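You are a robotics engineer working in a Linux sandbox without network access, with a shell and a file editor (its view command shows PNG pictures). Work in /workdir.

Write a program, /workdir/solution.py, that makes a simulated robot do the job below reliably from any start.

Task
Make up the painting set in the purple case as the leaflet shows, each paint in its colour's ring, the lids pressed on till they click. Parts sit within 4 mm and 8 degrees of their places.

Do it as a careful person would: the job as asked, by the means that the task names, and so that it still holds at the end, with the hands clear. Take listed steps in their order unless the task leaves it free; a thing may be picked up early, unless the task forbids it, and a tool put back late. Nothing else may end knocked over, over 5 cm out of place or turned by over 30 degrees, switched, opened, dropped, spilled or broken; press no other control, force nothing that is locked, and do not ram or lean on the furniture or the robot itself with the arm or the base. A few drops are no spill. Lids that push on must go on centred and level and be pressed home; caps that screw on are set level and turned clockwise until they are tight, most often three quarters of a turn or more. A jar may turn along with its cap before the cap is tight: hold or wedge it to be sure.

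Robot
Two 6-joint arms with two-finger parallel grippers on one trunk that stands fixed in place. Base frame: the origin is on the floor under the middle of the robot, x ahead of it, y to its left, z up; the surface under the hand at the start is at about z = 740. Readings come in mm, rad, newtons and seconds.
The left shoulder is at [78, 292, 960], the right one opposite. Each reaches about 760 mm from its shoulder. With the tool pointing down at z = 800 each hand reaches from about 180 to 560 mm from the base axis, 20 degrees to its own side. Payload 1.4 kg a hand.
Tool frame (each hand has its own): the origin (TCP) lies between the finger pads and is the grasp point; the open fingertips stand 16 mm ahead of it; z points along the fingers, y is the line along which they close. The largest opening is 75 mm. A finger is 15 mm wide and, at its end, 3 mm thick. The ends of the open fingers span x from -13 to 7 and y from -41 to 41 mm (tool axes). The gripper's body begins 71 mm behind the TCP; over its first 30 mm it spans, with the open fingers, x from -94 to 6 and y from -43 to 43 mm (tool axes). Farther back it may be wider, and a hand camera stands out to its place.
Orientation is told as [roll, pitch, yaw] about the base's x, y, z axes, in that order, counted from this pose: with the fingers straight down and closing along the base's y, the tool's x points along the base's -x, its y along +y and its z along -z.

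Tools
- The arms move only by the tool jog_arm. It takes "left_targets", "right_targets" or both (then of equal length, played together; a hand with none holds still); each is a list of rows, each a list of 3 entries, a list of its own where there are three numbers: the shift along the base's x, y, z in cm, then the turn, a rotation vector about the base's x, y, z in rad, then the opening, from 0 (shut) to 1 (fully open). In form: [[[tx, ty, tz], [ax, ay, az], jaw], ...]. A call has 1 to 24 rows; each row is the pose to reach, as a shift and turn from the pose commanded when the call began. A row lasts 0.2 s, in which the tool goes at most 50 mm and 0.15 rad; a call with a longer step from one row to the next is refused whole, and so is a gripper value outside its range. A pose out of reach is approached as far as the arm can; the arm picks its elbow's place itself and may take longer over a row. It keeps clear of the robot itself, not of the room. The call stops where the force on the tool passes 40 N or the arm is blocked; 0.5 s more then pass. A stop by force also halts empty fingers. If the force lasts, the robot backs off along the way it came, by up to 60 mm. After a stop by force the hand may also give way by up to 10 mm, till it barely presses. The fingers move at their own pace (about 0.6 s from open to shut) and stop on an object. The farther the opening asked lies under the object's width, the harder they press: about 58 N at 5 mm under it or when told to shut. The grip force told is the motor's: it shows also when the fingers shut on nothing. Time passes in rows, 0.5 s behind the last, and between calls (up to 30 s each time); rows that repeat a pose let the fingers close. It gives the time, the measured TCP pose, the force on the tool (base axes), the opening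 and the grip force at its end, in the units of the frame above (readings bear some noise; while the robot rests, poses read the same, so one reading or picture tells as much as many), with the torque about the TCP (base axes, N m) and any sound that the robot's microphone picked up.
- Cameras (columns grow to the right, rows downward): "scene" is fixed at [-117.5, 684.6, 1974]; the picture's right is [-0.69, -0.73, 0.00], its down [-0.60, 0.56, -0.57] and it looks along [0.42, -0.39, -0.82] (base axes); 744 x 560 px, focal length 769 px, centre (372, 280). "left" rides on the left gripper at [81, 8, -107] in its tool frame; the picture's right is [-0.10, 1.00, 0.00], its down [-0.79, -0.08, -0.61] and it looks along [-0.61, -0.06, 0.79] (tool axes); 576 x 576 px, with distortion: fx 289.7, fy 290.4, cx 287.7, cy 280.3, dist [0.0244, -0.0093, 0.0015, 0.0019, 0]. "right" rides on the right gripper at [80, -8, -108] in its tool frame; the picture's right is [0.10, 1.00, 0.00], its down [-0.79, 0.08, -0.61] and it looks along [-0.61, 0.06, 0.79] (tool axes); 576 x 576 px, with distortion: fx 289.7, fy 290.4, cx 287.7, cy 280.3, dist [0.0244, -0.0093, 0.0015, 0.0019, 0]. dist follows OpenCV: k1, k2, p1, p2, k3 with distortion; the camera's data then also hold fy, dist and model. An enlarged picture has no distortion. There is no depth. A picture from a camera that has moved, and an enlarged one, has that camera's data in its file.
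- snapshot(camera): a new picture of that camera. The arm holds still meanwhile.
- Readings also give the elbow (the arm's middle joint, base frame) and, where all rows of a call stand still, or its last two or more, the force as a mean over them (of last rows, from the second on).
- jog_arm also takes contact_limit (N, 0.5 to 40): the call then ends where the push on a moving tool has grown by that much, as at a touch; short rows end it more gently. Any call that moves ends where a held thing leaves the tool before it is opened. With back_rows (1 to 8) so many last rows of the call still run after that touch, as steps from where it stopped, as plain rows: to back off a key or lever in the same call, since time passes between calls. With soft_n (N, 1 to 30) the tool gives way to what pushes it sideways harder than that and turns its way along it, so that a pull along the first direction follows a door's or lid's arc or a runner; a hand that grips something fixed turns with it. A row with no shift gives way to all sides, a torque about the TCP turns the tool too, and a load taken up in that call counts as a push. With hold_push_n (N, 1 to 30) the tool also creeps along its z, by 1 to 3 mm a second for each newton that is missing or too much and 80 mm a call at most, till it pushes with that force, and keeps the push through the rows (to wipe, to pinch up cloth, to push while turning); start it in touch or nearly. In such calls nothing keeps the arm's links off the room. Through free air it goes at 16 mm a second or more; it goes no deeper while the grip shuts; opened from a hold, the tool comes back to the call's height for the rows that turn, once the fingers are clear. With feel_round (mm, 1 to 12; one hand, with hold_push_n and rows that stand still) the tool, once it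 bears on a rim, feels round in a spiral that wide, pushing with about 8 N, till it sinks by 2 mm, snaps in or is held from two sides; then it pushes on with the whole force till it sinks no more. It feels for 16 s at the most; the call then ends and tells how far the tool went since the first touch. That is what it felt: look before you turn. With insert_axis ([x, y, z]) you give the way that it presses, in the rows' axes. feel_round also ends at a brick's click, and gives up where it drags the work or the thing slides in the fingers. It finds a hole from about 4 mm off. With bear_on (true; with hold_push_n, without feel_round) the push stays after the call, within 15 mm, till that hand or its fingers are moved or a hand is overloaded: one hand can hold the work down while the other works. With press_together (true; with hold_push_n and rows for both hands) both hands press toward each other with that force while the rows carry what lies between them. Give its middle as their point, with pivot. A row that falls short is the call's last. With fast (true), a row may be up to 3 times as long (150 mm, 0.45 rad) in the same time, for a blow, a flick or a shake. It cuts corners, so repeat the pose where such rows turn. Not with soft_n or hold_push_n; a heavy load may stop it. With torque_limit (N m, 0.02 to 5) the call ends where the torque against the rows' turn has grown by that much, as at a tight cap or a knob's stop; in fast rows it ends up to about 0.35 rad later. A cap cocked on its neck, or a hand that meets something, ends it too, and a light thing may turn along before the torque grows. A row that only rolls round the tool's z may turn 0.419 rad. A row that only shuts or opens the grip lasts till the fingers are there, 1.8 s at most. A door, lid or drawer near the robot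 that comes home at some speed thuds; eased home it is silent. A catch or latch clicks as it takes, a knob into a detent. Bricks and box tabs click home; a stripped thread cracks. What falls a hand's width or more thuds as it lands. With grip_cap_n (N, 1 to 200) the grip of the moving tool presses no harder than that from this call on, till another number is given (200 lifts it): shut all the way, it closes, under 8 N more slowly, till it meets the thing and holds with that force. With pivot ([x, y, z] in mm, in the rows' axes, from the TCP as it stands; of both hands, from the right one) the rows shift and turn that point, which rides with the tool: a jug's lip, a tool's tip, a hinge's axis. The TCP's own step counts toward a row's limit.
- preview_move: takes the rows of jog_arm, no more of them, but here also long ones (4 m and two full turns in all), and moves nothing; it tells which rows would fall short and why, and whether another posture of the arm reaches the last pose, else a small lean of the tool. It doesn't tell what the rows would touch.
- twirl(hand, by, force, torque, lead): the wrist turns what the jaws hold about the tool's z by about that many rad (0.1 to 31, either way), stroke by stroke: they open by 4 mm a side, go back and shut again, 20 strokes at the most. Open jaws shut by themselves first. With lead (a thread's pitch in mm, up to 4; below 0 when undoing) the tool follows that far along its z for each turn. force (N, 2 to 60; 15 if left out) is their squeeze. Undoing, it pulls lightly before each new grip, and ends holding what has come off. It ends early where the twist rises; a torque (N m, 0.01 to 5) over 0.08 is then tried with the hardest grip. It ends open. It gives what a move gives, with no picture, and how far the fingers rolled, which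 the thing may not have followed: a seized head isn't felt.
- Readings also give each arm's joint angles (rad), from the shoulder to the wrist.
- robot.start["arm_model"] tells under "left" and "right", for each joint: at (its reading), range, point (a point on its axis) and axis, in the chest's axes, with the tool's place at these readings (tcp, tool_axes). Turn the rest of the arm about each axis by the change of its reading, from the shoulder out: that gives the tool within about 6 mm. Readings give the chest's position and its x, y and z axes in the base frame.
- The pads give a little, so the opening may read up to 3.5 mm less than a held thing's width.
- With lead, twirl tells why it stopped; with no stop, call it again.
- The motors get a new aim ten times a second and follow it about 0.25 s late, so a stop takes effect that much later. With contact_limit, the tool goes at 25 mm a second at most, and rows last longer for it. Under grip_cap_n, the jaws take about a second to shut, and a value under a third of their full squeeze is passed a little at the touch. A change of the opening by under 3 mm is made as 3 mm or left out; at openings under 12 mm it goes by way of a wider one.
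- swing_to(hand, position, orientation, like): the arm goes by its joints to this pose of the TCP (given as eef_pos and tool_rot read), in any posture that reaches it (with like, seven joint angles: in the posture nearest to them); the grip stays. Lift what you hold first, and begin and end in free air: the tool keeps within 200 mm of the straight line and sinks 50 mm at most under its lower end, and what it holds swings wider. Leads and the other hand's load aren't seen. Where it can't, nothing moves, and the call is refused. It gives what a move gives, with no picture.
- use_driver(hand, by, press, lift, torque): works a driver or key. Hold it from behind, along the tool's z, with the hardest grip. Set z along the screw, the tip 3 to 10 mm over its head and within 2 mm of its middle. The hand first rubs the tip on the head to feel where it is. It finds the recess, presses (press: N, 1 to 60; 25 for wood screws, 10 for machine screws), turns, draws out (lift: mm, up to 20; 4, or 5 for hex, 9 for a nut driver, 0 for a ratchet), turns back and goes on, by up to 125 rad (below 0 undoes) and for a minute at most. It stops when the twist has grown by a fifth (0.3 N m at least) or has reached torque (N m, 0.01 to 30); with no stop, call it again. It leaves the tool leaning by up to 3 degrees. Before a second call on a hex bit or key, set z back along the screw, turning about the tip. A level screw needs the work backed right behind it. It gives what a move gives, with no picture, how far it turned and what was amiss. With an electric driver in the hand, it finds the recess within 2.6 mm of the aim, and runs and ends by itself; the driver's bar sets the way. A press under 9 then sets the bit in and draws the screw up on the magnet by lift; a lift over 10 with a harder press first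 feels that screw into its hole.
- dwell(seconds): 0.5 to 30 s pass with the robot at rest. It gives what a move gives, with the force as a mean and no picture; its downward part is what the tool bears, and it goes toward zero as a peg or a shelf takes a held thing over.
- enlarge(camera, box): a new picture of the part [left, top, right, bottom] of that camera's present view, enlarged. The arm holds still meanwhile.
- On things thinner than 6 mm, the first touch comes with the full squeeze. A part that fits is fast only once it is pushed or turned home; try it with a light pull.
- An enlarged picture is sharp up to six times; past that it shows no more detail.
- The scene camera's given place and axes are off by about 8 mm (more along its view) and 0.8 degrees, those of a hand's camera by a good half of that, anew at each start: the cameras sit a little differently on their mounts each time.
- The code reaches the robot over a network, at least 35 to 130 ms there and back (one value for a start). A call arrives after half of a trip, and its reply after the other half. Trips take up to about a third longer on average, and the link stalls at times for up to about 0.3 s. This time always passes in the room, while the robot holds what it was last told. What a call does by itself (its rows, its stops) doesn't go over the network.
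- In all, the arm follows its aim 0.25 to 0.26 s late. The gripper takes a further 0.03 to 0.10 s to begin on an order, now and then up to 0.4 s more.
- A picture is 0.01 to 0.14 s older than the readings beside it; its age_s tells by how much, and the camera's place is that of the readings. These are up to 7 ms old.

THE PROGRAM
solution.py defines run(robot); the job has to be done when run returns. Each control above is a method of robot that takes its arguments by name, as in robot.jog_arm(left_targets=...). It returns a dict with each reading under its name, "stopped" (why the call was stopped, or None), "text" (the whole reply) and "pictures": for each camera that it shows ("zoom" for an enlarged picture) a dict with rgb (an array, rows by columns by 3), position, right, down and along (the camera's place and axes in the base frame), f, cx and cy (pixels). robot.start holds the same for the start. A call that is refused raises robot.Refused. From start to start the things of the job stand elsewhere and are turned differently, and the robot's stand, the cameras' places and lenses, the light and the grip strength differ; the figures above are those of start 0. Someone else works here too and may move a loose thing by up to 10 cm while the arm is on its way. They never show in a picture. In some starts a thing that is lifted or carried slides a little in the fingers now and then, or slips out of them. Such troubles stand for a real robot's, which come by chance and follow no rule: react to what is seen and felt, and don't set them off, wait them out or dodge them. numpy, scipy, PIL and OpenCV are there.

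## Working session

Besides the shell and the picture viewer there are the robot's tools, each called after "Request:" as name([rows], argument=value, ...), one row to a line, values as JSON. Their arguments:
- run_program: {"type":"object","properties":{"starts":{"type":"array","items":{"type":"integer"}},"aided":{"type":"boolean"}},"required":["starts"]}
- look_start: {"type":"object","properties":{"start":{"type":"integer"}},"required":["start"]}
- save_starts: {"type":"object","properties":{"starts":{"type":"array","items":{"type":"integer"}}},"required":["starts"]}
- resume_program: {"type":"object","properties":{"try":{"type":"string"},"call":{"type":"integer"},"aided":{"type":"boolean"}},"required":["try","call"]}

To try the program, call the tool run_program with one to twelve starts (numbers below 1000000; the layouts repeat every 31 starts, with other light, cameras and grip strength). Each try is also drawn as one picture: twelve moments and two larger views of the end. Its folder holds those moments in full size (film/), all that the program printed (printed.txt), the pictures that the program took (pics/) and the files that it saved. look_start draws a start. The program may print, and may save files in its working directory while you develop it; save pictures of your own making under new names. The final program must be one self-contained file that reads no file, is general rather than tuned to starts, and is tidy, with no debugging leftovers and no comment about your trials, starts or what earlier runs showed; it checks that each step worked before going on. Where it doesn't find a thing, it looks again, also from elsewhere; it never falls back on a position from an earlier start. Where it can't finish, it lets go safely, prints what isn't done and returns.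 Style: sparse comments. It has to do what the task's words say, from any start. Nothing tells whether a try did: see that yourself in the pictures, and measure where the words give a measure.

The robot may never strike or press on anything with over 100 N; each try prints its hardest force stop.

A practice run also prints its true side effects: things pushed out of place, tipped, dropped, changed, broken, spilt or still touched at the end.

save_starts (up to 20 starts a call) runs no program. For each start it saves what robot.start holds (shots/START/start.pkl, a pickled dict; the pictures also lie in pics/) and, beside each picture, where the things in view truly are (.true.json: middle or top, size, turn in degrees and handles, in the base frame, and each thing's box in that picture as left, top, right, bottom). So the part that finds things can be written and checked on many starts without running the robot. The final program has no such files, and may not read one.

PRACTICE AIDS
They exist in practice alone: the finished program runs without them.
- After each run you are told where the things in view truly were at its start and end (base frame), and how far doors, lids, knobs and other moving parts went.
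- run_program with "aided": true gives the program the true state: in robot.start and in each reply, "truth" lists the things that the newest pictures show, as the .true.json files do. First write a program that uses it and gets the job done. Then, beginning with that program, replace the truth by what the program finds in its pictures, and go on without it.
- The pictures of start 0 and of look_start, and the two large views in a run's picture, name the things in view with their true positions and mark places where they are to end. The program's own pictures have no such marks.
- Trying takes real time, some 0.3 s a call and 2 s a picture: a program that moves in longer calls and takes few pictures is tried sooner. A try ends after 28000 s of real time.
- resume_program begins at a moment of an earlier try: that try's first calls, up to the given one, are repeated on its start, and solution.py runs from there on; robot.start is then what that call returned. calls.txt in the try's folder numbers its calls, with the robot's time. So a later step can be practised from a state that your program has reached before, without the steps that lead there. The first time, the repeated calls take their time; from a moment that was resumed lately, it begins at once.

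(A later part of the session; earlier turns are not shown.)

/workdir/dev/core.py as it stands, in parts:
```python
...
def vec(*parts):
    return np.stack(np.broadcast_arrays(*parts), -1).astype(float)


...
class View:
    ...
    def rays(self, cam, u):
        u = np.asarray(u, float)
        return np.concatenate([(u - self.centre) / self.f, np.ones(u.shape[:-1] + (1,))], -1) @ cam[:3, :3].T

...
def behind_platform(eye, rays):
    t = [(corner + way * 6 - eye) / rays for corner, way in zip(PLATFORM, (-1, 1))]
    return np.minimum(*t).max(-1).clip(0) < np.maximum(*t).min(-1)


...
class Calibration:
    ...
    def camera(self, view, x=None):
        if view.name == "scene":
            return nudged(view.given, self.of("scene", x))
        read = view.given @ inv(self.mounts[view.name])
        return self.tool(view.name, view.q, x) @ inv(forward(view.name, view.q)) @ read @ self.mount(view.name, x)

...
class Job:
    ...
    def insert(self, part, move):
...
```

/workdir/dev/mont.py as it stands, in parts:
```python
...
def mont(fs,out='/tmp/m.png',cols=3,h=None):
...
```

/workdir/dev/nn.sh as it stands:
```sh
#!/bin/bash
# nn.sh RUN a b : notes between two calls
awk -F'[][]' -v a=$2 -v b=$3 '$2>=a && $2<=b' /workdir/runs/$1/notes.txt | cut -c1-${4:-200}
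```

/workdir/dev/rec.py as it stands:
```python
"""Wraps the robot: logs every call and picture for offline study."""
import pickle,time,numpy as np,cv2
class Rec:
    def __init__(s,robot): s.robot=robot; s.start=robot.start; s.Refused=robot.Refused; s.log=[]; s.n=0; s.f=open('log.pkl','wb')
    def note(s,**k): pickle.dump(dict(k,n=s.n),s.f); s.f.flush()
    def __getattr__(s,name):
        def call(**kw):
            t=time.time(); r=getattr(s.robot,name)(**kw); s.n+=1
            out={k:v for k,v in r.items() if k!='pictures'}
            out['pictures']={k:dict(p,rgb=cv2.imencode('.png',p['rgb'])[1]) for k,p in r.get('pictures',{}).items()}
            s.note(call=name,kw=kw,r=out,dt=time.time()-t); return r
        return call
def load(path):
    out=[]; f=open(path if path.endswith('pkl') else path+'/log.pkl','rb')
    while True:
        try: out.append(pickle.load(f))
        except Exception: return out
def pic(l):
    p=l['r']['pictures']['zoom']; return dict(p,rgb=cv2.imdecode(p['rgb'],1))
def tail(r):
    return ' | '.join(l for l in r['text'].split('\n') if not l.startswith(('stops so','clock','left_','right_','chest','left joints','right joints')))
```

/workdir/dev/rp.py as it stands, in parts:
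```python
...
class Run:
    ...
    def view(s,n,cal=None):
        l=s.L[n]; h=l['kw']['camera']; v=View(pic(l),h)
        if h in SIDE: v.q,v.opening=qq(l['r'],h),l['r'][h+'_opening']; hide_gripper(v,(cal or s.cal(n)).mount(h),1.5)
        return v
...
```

Request:
run_program(starts=[11,24,29,30,41,57,59,32,39,43,52,33], aided=true)

```text
start 11: the program ran to its end; ended at 630 s after 309 calls; force stops 0; side effects: none; picture: runs/030_start11/film.png
truly, at the start (base frame, mm): painting set case middle [463.0, 108.0, 749.0], turned 164.0 degrees; chunky plaster star middle [445.0, 329.0, 752.0], turned -18.0 degrees; chunky plaster butterfly middle [347.0, 522.0, 749.0], turned -118.0 degrees; chunky plaster daisy middle [665.0, 380.0, 749.0], turned 109.0 degrees; chunky plaster frog middle [411.0, 394.0, 752.0], turned -170.0 degrees; chunky plaster heart middle [512.0, 463.0, 752.0], turned -128.0 degrees; chunky plaster paw middle [649.0, 496.0, 749.0], turned -149.0 degrees; red paint pot middle [526.0, -110.0, 755.0], turned -43.0 degrees; yellow paint pot middle [635.0, -278.0, 755.0], turned -65.0 degrees; green paint pot middle [285.0, -76.0, 755.0], turned -90.0 degrees; blue paint pot middle [407.0, -81.0, 755.0], turned -71.0 degrees; pink paint pot middle [606.0, -187.0, 755.0], turned -139.0 degrees; chunky paint brush middle [285.0, 335.0, 757.0], turned -180.0 degrees; chunky paint brush middle [329.0, 335.0, 757.0], turned -180.0 degrees; paint pot lid middle [411.0, -169.0, 746.0], turned -51.0 degrees; paint pot lid middle [624.0, -85.0, 746.0], turned -99.0 degrees
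truly, at the end (base frame, mm): painting set case middle [462.0, 107.0, 749.0], turned 164.0 degrees; chunky plaster star middle [529.0, 87.0, 757.0], turned -52.0 degrees; chunky plaster butterfly middle [463.0, 104.0, 757.0], turned 164.0 degrees; chunky plaster daisy middle [396.0, 122.0, 757.0], turned -16.0 degrees; chunky plaster frog middle [544.0, 147.0, 757.0], turned 165.0 degrees; chunky plaster heart middle [478.0, 168.0, 757.0], turned 164.0 degrees; chunky plaster paw middle [413.0, 183.0, 757.0], turned 164.0 degrees; red paint pot middle [551.0, 11.0, 763.0], turned -18.0 degrees; yellow paint pot middle [497.0, 27.0, 763.0], turned -76.0 degrees; green paint pot middle [444.0, 42.0, 763.0], turned 134.0 degrees; blue paint pot middle [389.0, 57.0, 763.0], turned 164.0 degrees; pink paint pot middle [335.0, 73.0, 763.0], turned 173.0 degrees; chunky paint brush middle [594.0, 99.0, 753.0], turned -16.0 degrees; chunky paint brush middle [348.0, 170.0, 753.0], turned 164.0 degrees; paint pot lid middle [444.0, 42.0, 775.0], turned 42.0 degrees; paint pot lid middle [551.0, 11.0, 775.0], turned -155.0 degrees
The set is made up.
[309] clock 630.20

start 24: the program ran to its end; ended at 1208 s after 502 calls; force stops 0; side effects: none; picture: runs/030_start24/film.png
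truly, at the start (base frame, mm): painting set case middle [418.0, 157.0, 749.0], turned -176.0 degrees; chunky plaster star middle [412.0, 459.0, 752.0], turned 33.0 degrees; chunky plaster butterfly middle [194.0, 282.0, 749.0], turned -162.0 degrees; chunky plaster daisy middle [340.0, 406.0, 752.0], turned -5.0 degrees; chunky plaster frog middle [217.0, 531.0, 749.0], turned -97.0 degrees; chunky plaster heart middle [450.0, 345.0, 752.0], turned -51.0 degrees; chunky plaster paw middle [582.0, 458.0, 749.0], turned 81.0 degrees; red paint pot middle [528.0, -299.0, 755.0], turned -106.0 degrees; yellow paint pot middle [416.0, -115.0, 755.0], turned -9.0 degrees; green paint pot middle [277.0, -100.0, 755.0], turned 20.0 degrees; blue paint pot middle [355.0, -35.0, 755.0], turned 161.0 degrees; pink paint pot middle [265.0, -322.0, 755.0], turned -52.0 degrees; chunky paint brush middle [199.0, 394.0, 757.0], turned -163.0 degrees; chunky paint brush middle [241.0, 407.0, 757.0], turned -163.0 degrees; paint pot lid middle [395.0, -196.0, 746.0], turned 42.0 degrees; paint pot lid middle [587.0, -109.0, 746.0], turned -130.0 degrees
truly, at the end (base frame, mm): painting set case middle [418.0, 156.0, 749.0], turned -177.0 degrees; chunky plaster star middle [488.0, 160.0, 757.0], turned -33.0 degrees; chunky plaster butterfly middle [419.0, 156.0, 757.0], turned -177.0 degrees; chunky plaster daisy middle [349.0, 149.0, 757.0], turned -117.0 degrees; chunky plaster frog middle [481.0, 221.0, 757.0], turned -175.0 degrees; chunky plaster heart middle [413.0, 217.0, 757.0], turned -177.0 degrees; chunky plaster paw middle [347.0, 213.0, 757.0], turned -176.0 degrees; red paint pot middle [534.0, 95.0, 763.0], turned -63.0 degrees; yellow paint pot middle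 [477.0, 92.0, 763.0], turned -72.0 degrees; green paint pot middle [422.0, 88.0, 763.0], turned -117.0 degrees; blue paint pot middle [366.0, 86.0, 763.0], turned 14.0 degrees; pink paint pot middle [310.0, 81.0, 763.0], turned -99.0 degrees; chunky paint brush middle [289.0, 177.0, 753.0], turned 4.0 degrees; chunky paint brush middle [544.0, 193.0, 753.0], turned 3.0 degrees; paint pot lid middle [310.0, 81.0, 775.0], turned -55.0 degrees; paint pot lid middle [477.0, 92.0, 775.0], turned -156.0 degrees
butterfly: it was not found
[93] SETBACK butterfly it was not found
paw: it is not where it was
[111] SETBACK paw it is not where it was
paw: it is not where it was
[117] SETBACK paw it is not where it was
lid: it is not where it was
[422] SETBACK lid it is not where it was
lid: it is not where it was
[430] SETBACK lid it is not where it was
lid: it is not where it was
[438] SETBACK lid it is not where it was
lid: it is not where it was
[441] SETBACK lid it is not where it was
lid: it is not where it was
[448] SETBACK lid it is not where it was
lid: it is not where it was
[454] SETBACK lid it is not where it was
lid: it is not where it was
[461] SETBACK lid it is not where it was
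lid: it is not where it was
[469] SETBACK lid it is not where it was
lid: it is not where it was
[477] SETBACK lid it is not where it was
lid: it is not where it was
[480] SETBACK lid it is not where it was
lid: it is not where it was
[489] SETBACK lid it is not where it was
lid: it is not where it was
[497] SETBACK lid it is not where it was
Not done: lid, lid
[502] clock 1207.90

start 29: the program ran to its end; ended at 638 s after 319 calls; force stops 0; side effects: none; picture: runs/030_start29/film.png
truly, at the start (base frame, mm): painting set case middle [394.0, 126.0, 749.0], turned -177.0 degrees; chunky plaster star middle [528.0, 364.0, 749.0], turned 163.0 degrees; chunky plaster butterfly middle [565.0, 544.0, 749.0], turned 137.0 degrees; chunky plaster daisy middle [231.0, 613.0, 749.0], turned 101.0 degrees; chunky plaster frog middle [425.0, 648.0, 749.0], turned -150.0 degrees; chunky plaster heart middle [349.0, 342.0, 752.0], turned -94.0 degrees; chunky plaster paw middle [359.0, 419.0, 752.0], turned 170.0 degrees; red paint pot middle [224.0, -278.0, 755.0], turned -128.0 degrees; yellow paint pot middle [417.0, -147.0, 755.0], turned 33.0 degrees; green paint pot middle [330.0, -226.0, 755.0], turned -84.0 degrees; blue paint pot middle [544.0, -320.0, 755.0], turned 134.0 degrees; pink paint pot middle [350.0, -75.0, 755.0], turned 106.0 degrees; chunky paint brush middle [208.0, 487.0, 757.0], turned 177.0 degrees; chunky paint brush middle [252.0, 485.0, 757.0], turned 177.0 degrees; paint pot lid middle [281.0, -135.0, 746.0], turned -136.0 degrees; paint pot lid middle [511.0, -240.0, 746.0], turned -146.0 degrees
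truly, at the end (base frame, mm): painting set case middle [394.0, 126.0, 749.0], turned -177.0 degrees; chunky plaster star middle [460.0, 126.0, 757.0], turned 111.0 degrees; chunky plaster butterfly middle [396.0, 124.0, 757.0], turned -177.0 degrees; chunky plaster daisy middle [325.0, 119.0, 757.0], turned -57.0 degrees; chunky plaster frog middle [457.0, 190.0, 757.0], turned -176.0 degrees; chunky plaster heart middle [388.0, 187.0, 757.0], turned -177.0 degrees; chunky plaster paw middle [321.0, 182.0, 757.0], turned -177.0 degrees; red paint pot middle [509.0, 65.0, 763.0], turned -105.0 degrees; yellow paint pot middle [454.0, 62.0, 763.0], turned -30.0 degrees; green paint pot middle [397.0, 57.0, 763.0], turned -152.0 degrees; chunky paint brush middle [520.0, 162.0, 753.0], turned 3.0 degrees; chunky paint brush middle [264.0, 147.0, 753.0], turned 3.0 degrees; paint pot lid middle [454.0, 62.0, 775.0], turned 178.0 degrees; paint pot lid middle [286.0, 51.0, 775.0], turned 119.0 degrees; paint pot lid middle [341.0, 54.0, 775.0], turned -170.0 degrees; paint pot lid middle [397.0, 57.0, 775.0], turned 72.0 degrees
The set is made up.
[319] clock 638.00

start 30: the program ran to its end; ended at 668 s after 326 calls; force stops 0; side effects: none; picture: runs/030_start30/film.png
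truly, at the start (base frame, mm): painting set case middle [362.0, 64.0, 749.0], turned -100.0 degrees; chunky plaster star middle [322.0, 530.0, 749.0], turned -88.0 degrees; chunky plaster butterfly middle [625.0, 351.0, 749.0], turned 123.0 degrees; chunky plaster daisy middle [561.0, 527.0, 749.0], turned 75.0 degrees; chunky plaster frog middle [596.0, 183.0, 749.0], turned 148.0 degrees; chunky plaster heart middle [614.0, 88.0, 749.0], turned -141.0 degrees; chunky plaster paw middle [447.0, 286.0, 752.0], turned 79.0 degrees; red paint pot middle [629.0, -91.0, 755.0], turned 73.0 degrees; yellow paint pot middle [711.0, -188.0, 755.0], turned -26.0 degrees; green paint pot middle [564.0, -61.0, 755.0], turned 88.0 degrees; blue paint pot middle [475.0, -280.0, 755.0], turned 51.0 degrees; pink paint pot middle [623.0, -185.0, 755.0], turned 17.0 degrees; chunky paint brush middle [268.0, 396.0, 757.0], turned 167.0 degrees; chunky paint brush middle [311.0, 386.0, 757.0], turned 167.0 degrees; paint pot lid middle [460.0, -167.0, 746.0], turned -17.0 degrees; paint pot lid middle [564.0, -320.0, 746.0], turned 70.0 degrees
truly, at the end (base frame, mm): painting set case middle [361.0, 64.0, 749.0], turned -100.0 degrees; chunky plaster star middle [378.0, 129.0, 757.0], turned -172.0 degrees; chunky plaster butterfly middle [363.0, 64.0, 757.0], turned -101.0 degrees; chunky plaster daisy middle [352.0, -4.0, 757.0], turned -41.0 degrees; chunky plaster frog middle [315.0, 142.0, 757.0], turned -100.0 degrees; chunky plaster heart middle [301.0, 75.0, 757.0], turned -100.0 degrees; chunky plaster paw middle [290.0, 7.0, 757.0], turned -101.0 degrees; red paint pot middle [448.0, 162.0, 763.0], turned 102.0 degrees; yellow paint pot middle [438.0, 106.0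, 763.0], turned -45.0 degrees; green paint pot middle [428.0, 52.0, 763.0], turned 26.0 degrees; blue paint pot middle [418.0, -3.0, 763.0], turned -8.0 degrees; pink paint pot middle [408.0, -58.0, 763.0], turned -43.0 degrees; chunky paint brush middle [356.0, 195.0, 753.0], turned 79.0 degrees; chunky paint brush middle [310.0, -58.0, 753.0], turned 80.0 degrees; paint pot lid middle [438.0, 106.0, 775.0], turned 33.0 degrees; paint pot lid middle [418.0, -3.0, 775.0], turned 119.0 degrees
The set is made up.
[326] clock 667.90

start 41: the program ran to its end; ended at 1042 s after 514 calls; force stops 0; side effects: none; picture: runs/030_start41/film.png
truly, at the start (base frame, mm): painting set case middle [557.0, 108.0, 749.0], turned -174.0 degrees; chunky plaster star middle [680.0, 600.0, 749.0], turned -80.0 degrees; chunky plaster butterfly middle [487.0, 287.0, 749.0], turned 155.0 degrees; chunky plaster daisy middle [501.0, 628.0, 749.0], turned 35.0 degrees; chunky plaster frog middle [341.0, 112.0, 749.0], turned -99.0 degrees; chunky plaster heart middle [328.0, 306.0, 749.0], turned -163.0 degrees; chunky plaster paw middle [366.0, 570.0, 749.0], turned -18.0 degrees; red paint pot middle [394.0, -254.0, 755.0], turned -148.0 degrees; yellow paint pot middle [590.0, -290.0, 755.0], turned -51.0 degrees; green paint pot middle [476.0, -190.0, 755.0], turned -155.0 degrees; blue paint pot middle [490.0, -128.0, 755.0], turned 24.0 degrees; pink paint pot middle [565.0, -212.0, 755.0], turned -13.0 degrees; chunky paint brush middle [374.0, 436.0, 757.0], turned 170.0 degrees; chunky paint brush middle [417.0, 428.0, 757.0], turned 170.0 degrees; paint pot lid middle [336.0, -52.0, 746.0], turned 89.0 degrees; paint pot lid middle [474.0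, -296.0, 746.0], turned 64.0 degrees
truly, at the end (base frame, mm): painting set case middle [555.0, 107.0, 749.0], turned -174.0 degrees; chunky plaster star middle [623.0, 108.0, 757.0], turned -174.0 degrees; chunky plaster butterfly middle [557.0, 106.0, 757.0], turned -174.0 degrees; chunky plaster daisy middle [488.0, 96.0, 757.0], turned -54.0 degrees; chunky plaster frog middle [616.0, 174.0, 757.0], turned -174.0 degrees; chunky plaster heart middle [546.0, 168.0, 757.0], turned -174.0 degrees; chunky plaster paw middle [481.0, 160.0, 757.0], turned -174.0 degrees; red paint pot middle [673.0, 51.0, 763.0], turned -174.0 degrees; yellow paint pot middle [618.0, 45.0, 763.0], turned -34.0 degrees; green paint pot middle [562.0, 40.0, 763.0], turned -148.0 degrees; blue paint pot middle [506.0, 34.0, 763.0], turned 65.0 degrees; pink paint pot middle [450.0, 28.0, 763.0], turned 173.0 degrees; chunky paint brush middle [425.0, 121.0, 753.0], turned 6.0 degrees; chunky paint brush middle [679.0, 149.0, 753.0], turned 6.0 degrees; paint pot lid middle [673.0, 51.0, 775.0], turned 133.0 degrees; paint pot lid middle [450.0, 28.0, 775.0], turned -40.0 degrees
star: stopped in row 21 (left hand): the held thing left the tool; the commanded pose is now the measured one
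[135] SETBACK star stopped in row 21 (left hand):
star: it does not show in its place
[156] SETBACK star it does not show in its place
heart: stopped in row 5 (left hand): the held thing left the tool; the commanded pose is now the measured one
[199] SETBACK heart stopped in row 5 (left hand): 
butterfly: it is not where it was
[219] SETBACK butterfly it is not where it was
butterfly: stopped in row 9 (left hand): the held thing left the tool; the commanded pose is now the measured one
[232] SETBACK butterfly stopped in row 9 (left hand): 
star: its place is out of reach with this hold
[283] SETBACK star its place is out of reach with
lid: stopped in row 11 (right hand): the arm was blocked; the commanded pose is now the measured one
[507] SETBACK lid stopped in row 11 (right hand)
The set is made up.
[513] clock 1041.90

start 57: the program ran to its end; ended at 858 s after 378 calls; force stops 0; side effects: none; picture: runs/030_start57/film.png
truly, at the start (base frame, mm): painting set case middle [369.0, -75.0, 749.0], turned -90.0 degrees; chunky plaster star middle [214.0, 33.0, 749.0], turned -19.0 degrees; chunky plaster butterfly middle [452.0, 213.0, 752.0], turned 29.0 degrees; chunky plaster daisy middle [190.0, 135.0, 749.0], turned -163.0 degrees; chunky plaster frog middle [438.0, 396.0, 749.0], turned 110.0 degrees; chunky plaster heart middle [553.0, 121.0, 749.0], turned 101.0 degrees; chunky plaster paw middle [269.0, 140.0, 749.0], turned 94.0 degrees; red paint pot middle [332.0, -403.0, 755.0], turned 107.0 degrees; yellow paint pot middle [481.0, -336.0, 755.0], turned 88.0 degrees; green paint pot middle [244.0, -377.0, 755.0], turned 150.0 degrees; blue paint pot middle [493.0, -430.0, 755.0], turned 162.0 degrees; pink paint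 pot middle [340.0, -312.0, 755.0], turned -59.0 degrees; chunky paint brush middle [218.0, 287.0, 757.0], turned 173.0 degrees; chunky paint brush middle [261.0, 281.0, 757.0], turned 173.0 degrees; paint pot lid middle [442.0, -550.0, 746.0], turned -115.0 degrees; paint pot lid middle [535.0, -248.0, 746.0], turned 34.0 degrees
truly, at the end (base frame, mm): painting set case middle [368.0, -75.0, 749.0], turned -90.0 degrees; chunky plaster star middle [214.0, 33.0, 749.0], turned -19.0 degrees; chunky plaster butterfly middle [369.0, -74.0, 757.0], turned -90.0 degrees; chunky plaster daisy middle [371.0, -144.0, 757.0], turned 30.0 degrees; chunky plaster frog middle [308.0, -6.0, 757.0], turned -91.0 degrees; chunky plaster heart middle [306.0, -77.0, 757.0], turned -90.0 degrees; chunky plaster paw middle [307.0, -144.0, 757.0], turned -90.0 degrees; red paint pot middle [437.0, 37.0, 763.0], turned 47.0 degrees; yellow paint pot middle [437.0, -18.0, 763.0], turned 18.0 degrees; green paint pot middle [437.0, -75.0, 763.0], turned 78.0 degrees; blue paint pot middle [436.0, -131.0, 763.0], turned 82.0 degrees; pink paint pot middle [436.0, -186.0, 763.0], turned -150.0 degrees; chunky paint brush middle [340.0, -203.0, 753.0], turned 90.0 degrees; chunky paint brush middle [340.0, 54.0, 753.0], turned -90.0 degrees; paint pot lid middle [437.0, 37.0, 775.0], turned 136.0 degrees; paint pot lid middle [436.0, -131.0, 775.0], turned -95.0 degrees
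daisy: it is not where it was
[88] SETBACK daisy it is not where it was
star: it is not where it was
[97] SETBACK star it is not where it was
star: it is not where it was
[105] SETBACK star it is not where it was
star: it is not where it was
[113] SETBACK star it is not where it was
heart: stopped in row 18 (left hand): the held thing left the tool; the commanded pose is now the measured one
[126] SETBACK heart stopped in row 18 (left hand):
star: it is not where it was
[169] SETBACK star it is not where it was
star: it is not where it was
[177] SETBACK star it is not where it was
star: it is not where it was
[185] SETBACK star it is not where it was
Not done: star
[378] clock 858.00

start 59: the program ran to its end; ended at 835 s after 400 calls; force stops 0; side effects: none; picture: runs/030_start59/film.png
truly, at the start (base frame, mm): painting set case middle [358.0, 130.0, 749.0], turned -91.0 degrees; chunky plaster star middle [483.0, 601.0, 749.0], turned -14.0 degrees; chunky plaster butterfly middle [202.0, 220.0, 749.0], turned -48.0 degrees; chunky plaster daisy middle [551.0, 412.0, 749.0], turned -2.0 degrees; chunky plaster frog middle [414.0, 525.0, 752.0], turned 153.0 degrees; chunky plaster heart middle [474.0, 388.0, 751.0], turned 27.0 degrees; chunky plaster paw middle [584.0, 524.0, 749.0], turned -3.0 degrees; red paint pot middle [199.0, 89.0, 755.0], turned -140.0 degrees; yellow paint pot middle [536.0, -13.0, 755.0], turned -131.0 degrees; green paint pot middle [204.0, -307.0, 755.0], turned -125.0 degrees; blue paint pot middle [332.0, -340.0, 755.0], turned 103.0 degrees; pink paint pot middle [498.0, -94.0, 755.0], turned -17.0 degrees; chunky paint brush middle [231.0, 404.0, 757.0], turned 177.0 degrees; chunky paint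 brush middle [275.0, 401.0, 757.0], turned 177.0 degrees; paint pot lid middle [556.0, 156.0, 746.0], turned -121.0 degrees; paint pot lid middle [324.0, -179.0, 746.0], turned 21.0 degrees
truly, at the end (base frame, mm): painting set case middle [358.0, 130.0, 749.0], turned -91.0 degrees; chunky plaster star middle [364.0, 199.0, 757.0], turned -91.0 degrees; chunky plaster butterfly middle [358.0, 132.0, 757.0], turned -91.0 degrees; chunky plaster daisy middle [359.0, 62.0, 757.0], turned -91.0 degrees; chunky plaster frog middle [298.0, 198.0, 757.0], turned -91.0 degrees; chunky plaster heart middle [295.0, 130.0, 757.0], turned -90.0 degrees; chunky plaster paw middle [296.0, 62.0, 757.0], turned -91.0 degrees; red paint pot middle [199.0, 89.0, 755.0], turned -140.0 degrees; yellow paint pot middle [427.0, 186.0, 763.0], turned -99.0 degrees; green paint pot middle [425.0, 129.0, 763.0], turned 45.0 degrees; blue paint pot middle [424.0, 73.0, 763.0], turned 45.0 degrees; pink paint pot middle [423.0, 17.0, 763.0], turned 163.0 degrees; chunky paint brush middle [331.0, 259.0, 753.0], turned 89.0 degrees; chunky paint brush middle [327.0, 3.0, 753.0], turned -91.0 degrees; paint pot lid middle [556.0, 156.0, 746.0], turned -121.0 degrees; paint pot lid middle [424.0, 73.0, 775.0], turned -90.0 degrees
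heart: it does not go home
[134] SETBACK heart it does not go home
red: it is not where it was
[207] SETBACK red it is not where it was
red: it is not where it was
[278] SETBACK red it is not where it was
red: it is not where it was
[291] SETBACK red it is not where it was
red: it is not where it was
[305] SETBACK red it is not where it was
red: it is not where it was
[319] SETBACK red it is not where it was
red: it is not where it was
[333] SETBACK red it is not where it was
Not done: red, lid
[400] clock 834.60

start 32: the program ran to its end; ended at 796 s after 385 calls; force stops 0; side effects: none; picture: runs/030_start32/film.png
truly, at the start (base frame, mm): painting set case middle [512.0, 40.0, 749.0], turned 7.0 degrees; chunky plaster star middle [505.0, 277.0, 752.0], turned -11.0 degrees; chunky plaster butterfly middle [652.0, 337.0, 749.0], turned 167.0 degrees; chunky plaster daisy middle [319.0, 207.0, 749.0], turned 32.0 degrees; chunky plaster frog middle [377.0, 512.0, 749.0], turned -4.0 degrees; chunky plaster heart middle [704.0, 420.0, 749.0], turned 112.0 degrees; chunky plaster paw middle [394.0, 444.0, 751.0], turned 131.0 degrees; red paint pot middle [527.0, -155.0, 755.0], turned 100.0 degrees; yellow paint pot middle [484.0, -235.0, 755.0], turned 173.0 degrees; green paint pot middle [444.0, -130.0, 755.0], turned -81.0 degrees; blue paint pot middle [590.0, -390.0, 755.0], turned 162.0 degrees; pink paint pot middle [544.0, -232.0, 755.0], turned 142.0 degrees; chunky paint brush middle [289.0, 337.0, 757.0], turned 172.0 degrees; chunky paint brush middle [332.0, 331.0, 757.0], turned 172.0 degrees; paint pot lid middle [292.0, 39.0, 746.0], turned 70.0 degrees; paint pot lid middle [658.0, -250.0, 746.0], turned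 -142.0 degrees
truly, at the end (base frame, mm): painting set case middle [509.0, 41.0, 749.0], turned 7.0 degrees; chunky plaster star middle [443.0, 38.0, 757.0], turned -65.0 degrees; chunky plaster butterfly middle [507.0, 42.0, 757.0], turned 7.0 degrees; chunky plaster daisy middle [577.0, 52.0, 757.0], turned 67.0 degrees; chunky plaster frog middle [449.0, -27.0, 757.0], turned 6.0 degrees; chunky plaster heart middle [518.0, -21.0, 757.0], turned 8.0 degrees; chunky plaster paw middle [585.0, -10.0, 757.0], turned 7.0 degrees; red paint pot middle [389.0, 96.0, 763.0], turned 138.0 degrees; yellow paint pot middle [445.0, 102.0, 763.0], turned -139.0 degrees; green paint pot middle [500.0, 109.0, 763.0], turned -12.0 degrees; blue paint pot middle [557.0, 116.0, 763.0], turned -160.0 degrees; pink paint pot middle [612.0, 122.0, 763.0], turned -24.0 degrees; chunky paint brush middle [385.0, -2.0, 753.0], turned 7.0 degrees; chunky paint brush middle [639.0, 28.0, 753.0], turned 7.0 degrees; paint pot lid middle [389.0, 96.0, 775.0], turned 28.0 degrees; paint pot lid middle [500.0, 109.0, 775.0], turned -146.0 degrees
paw: it does not go home
[103] SETBACK paw it does not go home
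The set is made up.
[385] clock 796.10

start 39: the program ran to its end; ended at 1119 s after 538 calls; force stops 0; side effects: none; picture: runs/030_start39/film.png
truly, at the start (base frame, mm): painting set case middle [512.0, -4.0, 749.0], turned -6.0 degrees; chunky plaster star middle [475.0, 379.0, 752.0], turned -160.0 degrees; chunky plaster butterfly middle [539.0, 164.0, 749.0], turned -147.0 degrees; chunky plaster daisy middle [629.0, 286.0, 749.0], turned -179.0 degrees; chunky plaster frog middle [627.0, 208.0, 749.0], turned -61.0 degrees; chunky plaster heart middle [669.0, 393.0, 749.0], turned 70.0 degrees; chunky plaster paw middle [310.0, 226.0, 749.0], turned 134.0 degrees; red paint pot middle [306.0, 6.0, 755.0], turned -45.0 degrees; yellow paint pot middle [415.0, -420.0, 755.0], turned 79.0 degrees; green paint pot middle [553.0, -214.0, 755.0], turned 30.0 degrees; blue paint pot middle [594.0, -304.0, 755.0], turned 126.0 degrees; pink paint pot middle [614.0, -224.0, 755.0], turned 138.0 degrees; chunky paint brush middle [308.0, 371.0, 757.0], turned 169.0 degrees; chunky paint brush middle [351.0, 363.0, 757.0], turned 169.0 degrees; paint pot lid middle [757.0, -354.0, 746.0], turned -155.0 degrees; paint pot lid middle [476.0, -420.0, 746.0], turned 65.0 degrees
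truly, at the end (base frame, mm): painting set case middle [506.0, -4.0, 749.0], turned -7.0 degrees; chunky plaster star middle [438.0, 5.0, 757.0], turned 137.0 degrees; chunky plaster butterfly middle [505.0, -3.0, 757.0], turned -6.0 degrees; chunky plaster daisy middle [575.0, -10.0, 757.0], turned 174.0 degrees; chunky plaster frog middle [432.0, -55.0, 757.0], turned -7.0 degrees; chunky plaster heart middle [500.0, -67.0, 757.0], turned -6.0 degrees; chunky plaster paw middle [568.0, -71.0, 757.0], turned -6.0 degrees; red paint pot middle [402.0, 76.0, 763.0], turned -51.0 degrees; yellow paint pot middle [458.0, 70.0, 763.0], turned 95.0 degrees; green paint pot middle [514.0, 64.0, 763.0], turned 65.0 degrees; blue paint pot middle [570.0, 56.0, 763.0], turned 158.0 degrees; pink paint pot middle [626.0, 50.0, 763.0], turned 172.0 degrees; chunky paint brush middle [630.0, -48.0, 753.0], turned -6.0 degrees; chunky paint brush middle [376.0, -19.0, 753.0], turned 173.0 degrees; paint pot lid middle [402.0, 76.0, 775.0], turned -161.0 degrees; paint pot lid middle [458.0, 70.0, 775.0], turned 28.0 degrees
heart: it is not where it was
[43] SETBACK heart it is not where it was
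paw: it does not go home
[128] SETBACK paw it does not go home
paw: it does not go home
[177] SETBACK paw it does not go home
paw: it does not go home
[224] SETBACK paw it does not go home
paw: it does not go home
[301] SETBACK paw it does not go home
The set is made up.
[538] clock 1119.10

start 43: the program ran to its end; ended at 763 s after 360 calls; force stops 0; side effects: none; picture: runs/030_start43/film.png
truly, at the start (base frame, mm): painting set case middle [369.0, -25.0, 749.0], turned -90.0 degrees; chunky plaster star middle [366.0, 365.0, 752.0], turned -179.0 degrees; chunky plaster butterfly middle [528.0, 16.0, 749.0], turned 147.0 degrees; chunky plaster daisy middle [447.0, 414.0, 751.0], turned 154.0 degrees; chunky plaster frog middle [578.0, 350.0, 749.0], turned 82.0 degrees; chunky plaster heart middle [340.0, 191.0, 752.0], turned -35.0 degrees; chunky plaster paw middle [381.0, 490.0, 749.0], turned 97.0 degrees; red paint pot middle [571.0, -163.0, 755.0], turned 35.0 degrees; yellow paint pot middle [563.0, -438.0, 755.0], turned 174.0 degrees; green paint pot middle [363.0, -234.0, 755.0], turned -88.0 degrees; blue paint pot middle [638.0, -305.0, 755.0], turned 142.0 degrees; pink paint pot middle [432.0, -366.0, 755.0], turned -85.0 degrees; chunky paint brush middle [202.0, 290.0, 757.0], turned 174.0 degrees; chunky paint brush middle [246.0, 286.0, 757.0], turned 174.0 degrees; paint pot lid middle [266.0, -297.0, 746.0], turned 90.0 degrees; paint pot lid middle [554.0, -98.0, 746.0], turned 164.0 degrees
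truly, at the end (base frame, mm): painting set case middle [368.0, -25.0, 749.0], turned -90.0 degrees; chunky plaster star middle [370.0, 42.0, 757.0], turned 125.0 degrees; chunky plaster butterfly middle [369.0, -24.0, 757.0], turned -91.0 degrees; chunky plaster daisy middle [372.0, -93.0, 757.0], turned -31.0 degrees; chunky plaster frog middle [308.0, 42.0, 757.0], turned -90.0 degrees; chunky plaster heart middle [305.0, -26.0, 757.0], turned -90.0 degrees; chunky plaster paw middle [308.0, -92.0, 757.0], turned -90.0 degrees; red paint pot middle [436.0, 86.0, 763.0], turned 33.0 degrees; yellow paint pot middle [436.0, 31.0, 763.0], turned -123.0 degrees; green paint pot middle [436.0, -26.0, 763.0], turned -147.0 degrees; blue paint pot middle [436.0, -82.0, 763.0], turned 78.0 degrees; pink paint pot middle [436.0, -137.0, 763.0], turned -163.0 degrees; chunky paint brush middle [339.0, 103.0, 753.0], turned 90.0 degrees; chunky paint brush middle [340.0, -153.0, 753.0], turned -90.0 degrees; paint pot lid middle [436.0, -82.0, 775.0], turned -32.0 degrees; paint pot lid middle [436.0, 86.0, 775.0], turned 113.0 degrees
butterfly: it does not go home
[147] SETBACK butterfly it does not go home
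The set is made up.
[359] clock 763.30

start 52: the program ran to its end; ended at 819 s after 378 calls; force stops 0; side effects: none; picture: runs/030_start52/film.png
truly, at the start (base frame, mm): painting set case middle [434.0, -19.0, 749.0], turned -177.0 degrees; chunky plaster star middle [571.0, 231.0, 749.0], turned 16.0 degrees; chunky plaster butterfly middle [190.0, -71.0, 749.0], turned 55.0 degrees; chunky plaster daisy middle [444.0, 310.0, 752.0], turned 95.0 degrees; chunky plaster frog middle [409.0, 431.0, 749.0], turned -10.0 degrees; chunky plaster heart middle [217.0, 99.0, 749.0], turned 165.0 degrees; chunky plaster paw middle [423.0, 170.0, 752.0], turned -33.0 degrees; red paint pot middle [391.0, -207.0, 755.0], turned -129.0 degrees; yellow paint pot middle [590.0, -313.0, 755.0], turned 106.0 degrees; green paint pot middle [272.0, -244.0, 755.0], turned -168.0 degrees; blue paint pot middle [404.0, -320.0, 755.0], turned 19.0 degrees; pink paint pot middle [558.0, -406.0, 755.0], turned -152.0 degrees; chunky paint brush middle [212.0, 283.0, 757.0], turned -165.0 degrees; chunky paint brush middle [255.0, 295.0, 757.0], turned -165.0 degrees; paint pot lid middle [399.0, -380.0, 746.0], turned 66.0 degrees; paint pot lid middle [204.0, -163.0, 746.0], turned -36.0 degrees
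truly, at the end (base frame, mm): painting set case middle [434.0, -18.0, 749.0], turned -177.0 degrees; chunky plaster star middle [501.0, -15.0, 757.0], turned 39.0 degrees; chunky plaster butterfly middle [190.0, -71.0, 749.0], turned 55.0 degrees; chunky plaster daisy middle [366.0, -25.0, 757.0], turned -57.0 degrees; chunky plaster frog middle [498.0, 47.0, 757.0], turned -175.0 degrees; chunky plaster heart middle [428.0, 44.0, 757.0], turned -177.0 degrees; chunky plaster paw middle [363.0, 37.0, 757.0], turned -177.0 degrees; red paint pot middle [550.0, -79.0, 763.0], turned -144.0 degrees; yellow paint pot middle [494.0, -82.0, 763.0], turned 41.0 degrees; green paint pot middle [438.0, -85.0, 763.0], turned 118.0 degrees; blue paint pot middle [382.0, -88.0, 763.0], turned -46.0 degrees; pink paint pot middle [326.0, -91.0, 763.0], turned -106.0 degrees; chunky paint brush middle [561.0, 17.0, 753.0], turned 3.0 degrees; chunky paint brush middle [304.0, 4.0, 753.0], turned 3.0 degrees; paint pot lid middle [494.0, -82.0, 775.0], turned -60.0 degrees; paint pot lid middle [550.0, -79.0, 775.0], turned 77.0 degrees
heart: stopped in row 12 (left hand): the held thing left the tool; the commanded pose is now the measured one
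[130] SETBACK heart stopped in row 12 (left hand):
butterfly: it is not where it was
[153] SETBACK butterfly it is not where it was
butterfly: it is not where it was
[159] SETBACK butterfly it is not where it was
butterfly: it is not where it was
[165] SETBACK butterfly it is not where it was
butterfly: it is not where it was
[171] SETBACK butterfly it is not where it was
butterfly: it is not where it was
[177] SETBACK butterfly it is not where it was
butterfly: it is not where it was
[183] SETBACK butterfly it is not where it was
brush: it is not where it was
[205] SETBACK brush it is not where it was
Not done: butterfly
[378] clock 818.90

start 33: the program ran to its end; ended at 620 s after 313 calls; force stops 0; side effects: none; picture: runs/030_start33/film.png
truly, at the start (base frame, mm): painting set case middle [496.0, -15.0, 749.0], turned -90.0 degrees; chunky plaster star middle [325.0, 452.0, 749.0], turned 71.0 degrees; chunky plaster butterfly middle [660.0, 30.0, 749.0], turned -101.0 degrees; chunky plaster daisy middle [420.0, 267.0, 752.0], turned -28.0 degrees; chunky plaster frog middle [504.0, 479.0, 749.0], turned -108.0 degrees; chunky plaster heart middle [319.0, 63.0, 749.0], turned -57.0 degrees; chunky plaster paw middle [439.0, 390.0, 752.0], turned 106.0 degrees; red paint pot middle [438.0, -292.0, 755.0], turned -168.0 degrees; yellow paint pot middle [668.0, -172.0, 755.0], turned 19.0 degrees; green paint pot middle [531.0, -415.0, 755.0], turned -150.0 degrees; blue paint pot middle [467.0, -236.0, 755.0], turned 30.0 degrees; pink paint pot middle [326.0, -369.0, 755.0], turned -6.0 degrees; chunky paint brush middle [304.0, 295.0, 757.0], turned -177.0 degrees; chunky paint brush middle [348.0, 297.0, 757.0], turned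 -177.0 degrees; paint pot lid middle [495.0, -358.0, 746.0], turned 4.0 degrees; paint pot lid middle [329.0, -53.0, 746.0], turned 165.0 degrees
truly, at the end (base frame, mm): painting set case middle [495.0, -18.0, 749.0], turned -90.0 degrees; chunky plaster star middle [497.0, 52.0, 757.0], turned 55.0 degrees; chunky plaster butterfly middle [498.0, -17.0, 757.0], turned -90.0 degrees; chunky plaster daisy middle [499.0, -86.0, 757.0], turned 31.0 degrees; chunky plaster frog middle [434.0, 50.0, 757.0], turned -90.0 degrees; chunky plaster heart middle [433.0, -18.0, 757.0], turned -90.0 degrees; chunky plaster paw middle [435.0, -85.0, 757.0], turned -89.0 degrees; red paint pot middle [563.0, 95.0, 763.0], turned -125.0 degrees; yellow paint pot middle [563.0, 40.0, 763.0], turned 32.0 degrees; green paint pot middle [563.0, -17.0, 763.0], turned -137.0 degrees; blue paint pot middle [563.0, -72.0, 763.0], turned 50.0 degrees; pink paint pot middle [564.0, -129.0, 763.0], turned -44.0 degrees; chunky paint brush middle [468.0, -145.0, 753.0], turned -90.0 degrees; chunky paint brush middle [466.0, 110.0, 753.0], turned -90.0 degrees; paint pot lid middle [564.0, -129.0, 775.0], turned -74.0 degrees; paint pot lid middle [563.0, 40.0, 775.0], turned 125.0 degrees
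The set is made up.
[313] clock 619.90
```

```bash
cd /workdir; bash dev/nn.sh 030_start57 84 115; bash dev/nn.sh 030_start59 200 210;  bash dev/nn.sh 030_start52 148 160; bash dev/nn.sh 030_start24 85 120; cat dev/pp.py
```

```text
[85] case left 234 0.73 1.05
[85] seated paw [-1.5 -0.9 -0.3] [0.3 0.3 0. ] 0.97 1.00 0.94
[85] PLAN daisy [181.1 136.2] left 14.00 daisy 2.97
[88] SETBACK daisy it is not where it was
[95] closer daisy [176.3 135.  738.5] 0.92 ('daisy', np.float64(0.9270303980409588))
[95] scan right lost []
[95] PLAN star [200.9  31. ] right 0.00 star 1.21
[97] SETBACK star it is not where it was
[102] closer star [204.   31.4 738.1] 0.92 ('star', np.float64(0.9107486619256087))
[102] scan right lost []
[102] PLAN star [204.4  31.1] right 0.00 star 1.21
[105] SETBACK star it is not where it was
[110] closer star [203.5  31.5 738. ] 0.91 ('star', np.float64(0.9137158094163018))
[110] scan right lost []
[110] PLAN star [204.   31.2] right 0.00 star 1.21
[113] SETBACK star it is not where it was
[114] PLAN heart [543.8 121.6] left 19.00 heart 1.12
[201] in hand [-0.2  0.   0.4] [ 0.   0.4 -0.1] 0.99 0.93 2
[202] case left 157 0.90 0.35
[202] poise [ 1.8 -2.   2.2] [-0.1 -0.6 -0.1] miss [ 0.6 -0.6  1.5]
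[203] EDGE brush u [-1.  0.] end [ 0.4  0.6 -8.1] [0.  0.1 0. ]
[205] case left 167 0.95 0.27
[205] seated brush [-0.  -0.5  0.1] [-0.  -0.   0.1] 0.73 0.98 1.00
[205] PLAN red [190.7  86.6] left 0.00 red 0.00
[207] SETBACK red it is not where it was
[153] SETBACK butterfly it is not where it was
[157] closer butterfly [191.2 -66.4 737.1] 0.90 ('butterfly', np.float64(0.8746503684120248))
[157] scan right lost []
[157] PLAN butterfly [192.1 -68.1] right 14.00 butterfly 2.54
[159] SETBACK butterfly it is not where it was
[85] scan left lost ['butterfly']
[85] seated butterfly [0. 0. 0.] [0. 0. 0.] 0.00 0.00 0.00
[87] scan left lost ['butterfly']
[87] seated butterfly [0. 0. 0.] [0. 0. 0.] 0.00 0.00 0.00
[89] scan left lost ['butterfly']
[89] seated butterfly [ 0.4  1.  -0.1] [-0.5  0.3 -3. ] 0.18 1.00 -0.93
[91] scan left lost ['butterfly']
[91] seated butterfly [0. 0. 0.] [0. 0. 0.] 0.00 0.00 0.00
[93] scan left lost ['butterfly']
[93] seated butterfly [-4.8  2.5 -0.9] [-1.9 -5.4 -0.2] 0.50 1.00 -0.96
[93] SETBACK butterfly it was not found
[94] PLAN frog [216.2 534.6] left 0.00 frog 0.03
[96] lying frog [ 2.6 -0.5  2.4] 736.87 0.95 0.95 1.00
[97] lying frog [-0.2  0.   0.1] 736.97 0.95 0.96 1.00
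[97] PLAN frog [218.6 534.1] left 0.00 frog 0.03
[99] confirm frog [-0.3  0.1  0.7] [0.2 0.3 0.1] 0.93 0.63 1.00
[99] around [-0.2  0.1  0.6] 0.04 [ 0.3 -0.1 -0. ] miss [ 0.2 -0.1 -0.1] [-0.2  0.6  0.2]
[100] gripped 49.40 50.77 21.70
[101] in hand [-0. -0.  0.] [-0.1 -0.1 -0.5] 0.90 0.59 0
[101] sides [0. 0.]
[104] in hand [ 0.1 -0.1 -0.2] [ 0.4  0.1 -0.7] 0.91 0.74 0
[105] case left 379 0.86 0.85
[105] poise [ 2.1 -0.5  1.8] [-0.1 -0.6  0.6] miss [ 1.  -0.1  1.5]
[106] EDGE frog u [-0.1  1. ] end [-0.5  0.8 -6.1] [0.2 0.2 0.3]
[108] case left 398 0.83 0.44
[108] seated frog [-1.   0.8 -0.2] [0.3 0.  1.6] 0.96 1.00 1.00
[108] PLAN paw [581.7 461.3] left 19.00 paw 0.14
[111] SETBACK paw it is not where it was
[115] closer paw [586.1 461.7 735.9] 0.94 ('paw', np.float64(0.9338965929183243))
[115] scan left lost ['butterfly']
[115] PLAN paw [584.4 461.2] left 19.00 paw 0.24
[117] SETBACK paw it is not where it was
"""pp.py RUN cols height n n n : montage of the pictures of these calls"""
import sys; sys.path.insert(0,'/workdir/dev')
from rec import *; from mont import mont
import glob
d=sorted(glob.glob('/workdir/runs/'+sys.argv[1]+'*'))[0]; L={l['n']:l for l in load(d) if 'call' in l}
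ims=[]
for n in map(int,sys.argv[4:]):
    while 'zoom' not in L[n]['r']['pictures']: n-=1
    im=pic(L[n])['rgb'].copy(); cv2.putText(im,str(n),(5,25),0,.9,(255,255,0),2); ims.append(im)
mont(ims,cols=int(sys.argv[2]),h=int(sys.argv[3]) or None)
```

```bash
cd /workdir; cat > dev/ph.py <<'E'
"""ph.py RUN:n ... : pictures with what is hidden tinted"""
import sys; sys.path.insert(0,'/workdir/dev')
from rp import *
ims=[]; RS={}
for a in sys.argv[1:]:
    r,n=a.split(':'); n=int(n); R=RS.setdefault(r,None) or Run(r); RS[r]=R
    while R.L[n]['call']!='enlarge': n-=1
    cal=R.cal(n); v=R.view(n,cal); cam=cal.camera(v); im=(255*(v.rgb/255.)**0.7).astype(np.uint8)
    m=behind_platform(cam[:3,3],v.rays(cam,vec(*np.meshgrid(*map(np.arange,v.size)))))
    im[m]=im[m]*0.6+[100,0,0]; im[v.hidden>0]=im[v.hidden>0]*0.6+[0,0,100]
    print(a,n,v.name,cam[:3,3],'base',cal.x[6:9],cal.x[23:26],'scene',cal.x[34:37], 'white',v.white)
    cv2.putText(im,a[4:]+f' {n}',(5,25),0,.9,(255,255,0),2); ims.append(im)
mont(ims,cols=4,h=380)
E
python3 dev/ph.py 030_start57:88 030_start57:97 030_start59:207 030_start52:153 030_start24:111 030_start24:117 030_start24:422 030_start24:441 030_start39:43 030_start52:205 030_start41:219 030_start24:85
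```

```text
030_start57:88 88 left [129.3 144.9 919.6] base [ 3.8 -3.1 -3.6] [ 3.9 -0.6 -0.8] scene [-1.3  2.5 -0. ] white [5.4 5.3 5.3]
030_start57:97 97 right [123.3  18.5 910.9] base [ 3.8 -3.1 -3.6] [ 3.9 -0.6 -0.8] scene [-1.3  2.5 -0. ] white [5.4 5.3 5.3]
030_start59:207 207 left [109.1  97.5 915.4] base [-3.8 -0.9 -1. ] [ 0.8  0.3 -1.2] scene [-0.6  1.9  4.6] white [5.4 5.4 5.3]
030_start52:153 153 right [138.1 -68.  924.8] base [-5.2 -1.1 -1.8] [-0.5  4.5 -0.9] scene [ 0.7 -0.1  1.1] white [5.3 5.3 5.3]
030_start24:111 111 left [481.1 410.1 881.3] base [11.2  3.5 -3. ] [-5.6  0.6  0.9] scene [-1.4 -0.6  6.1] white [5.5 5.5 5.4]
030_start24:117 117 left [490.  521.6 880.3] base [11.2  3.5 -3. ] [-5.6  0.6  0.9] scene [-1.4 -0.6  6.1] white [5.5 5.4 5.4]
030_start24:422 422 right [139.5 -91.5 924. ] base [11.6  3.5 -2.8] [-6.8  1.5  0.9] scene [-1.2 -0.9  6.1] white [5.2 5.2 5.3]
030_start24:441 441 right [140.9  34.6 924.1] base [11.6  3.5 -2.8] [-6.8  1.5  0.9] scene [-1.2 -0.9  6.1] white [5.3 5.3 5.3]
030_start39:43 43 left [535.6 399.6 850. ] base [-4.   0.  -2.7] [-5.4  1.6 -2.3] scene [ 2.6  1.4 -6.5] white [5.3 5.2 5.1]
030_start52:205 205 left [250.6 405.6 882. ] base [-5.2 -1.1 -1.7] [-0.5  4.5 -0.9] scene [ 0.7 -0.1  1.1] white [5.3 5.3 5.2]
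030_start41:219 219 left [469.2 422.4 864.5] base [-16.7   3.4   1.8] [14.7  3.2 -3.4] scene [ 0.8 -0.3 13.4] white [5.6 5.5 5.5]
030_start24:85 85 left [ 406.3  417.2 1002.8] base [11.3  4.1 -3.1] [-5.2  0.4  0.9] scene [-1.5 -0.8  6.1] white [5.5 5.5 5.4]
```

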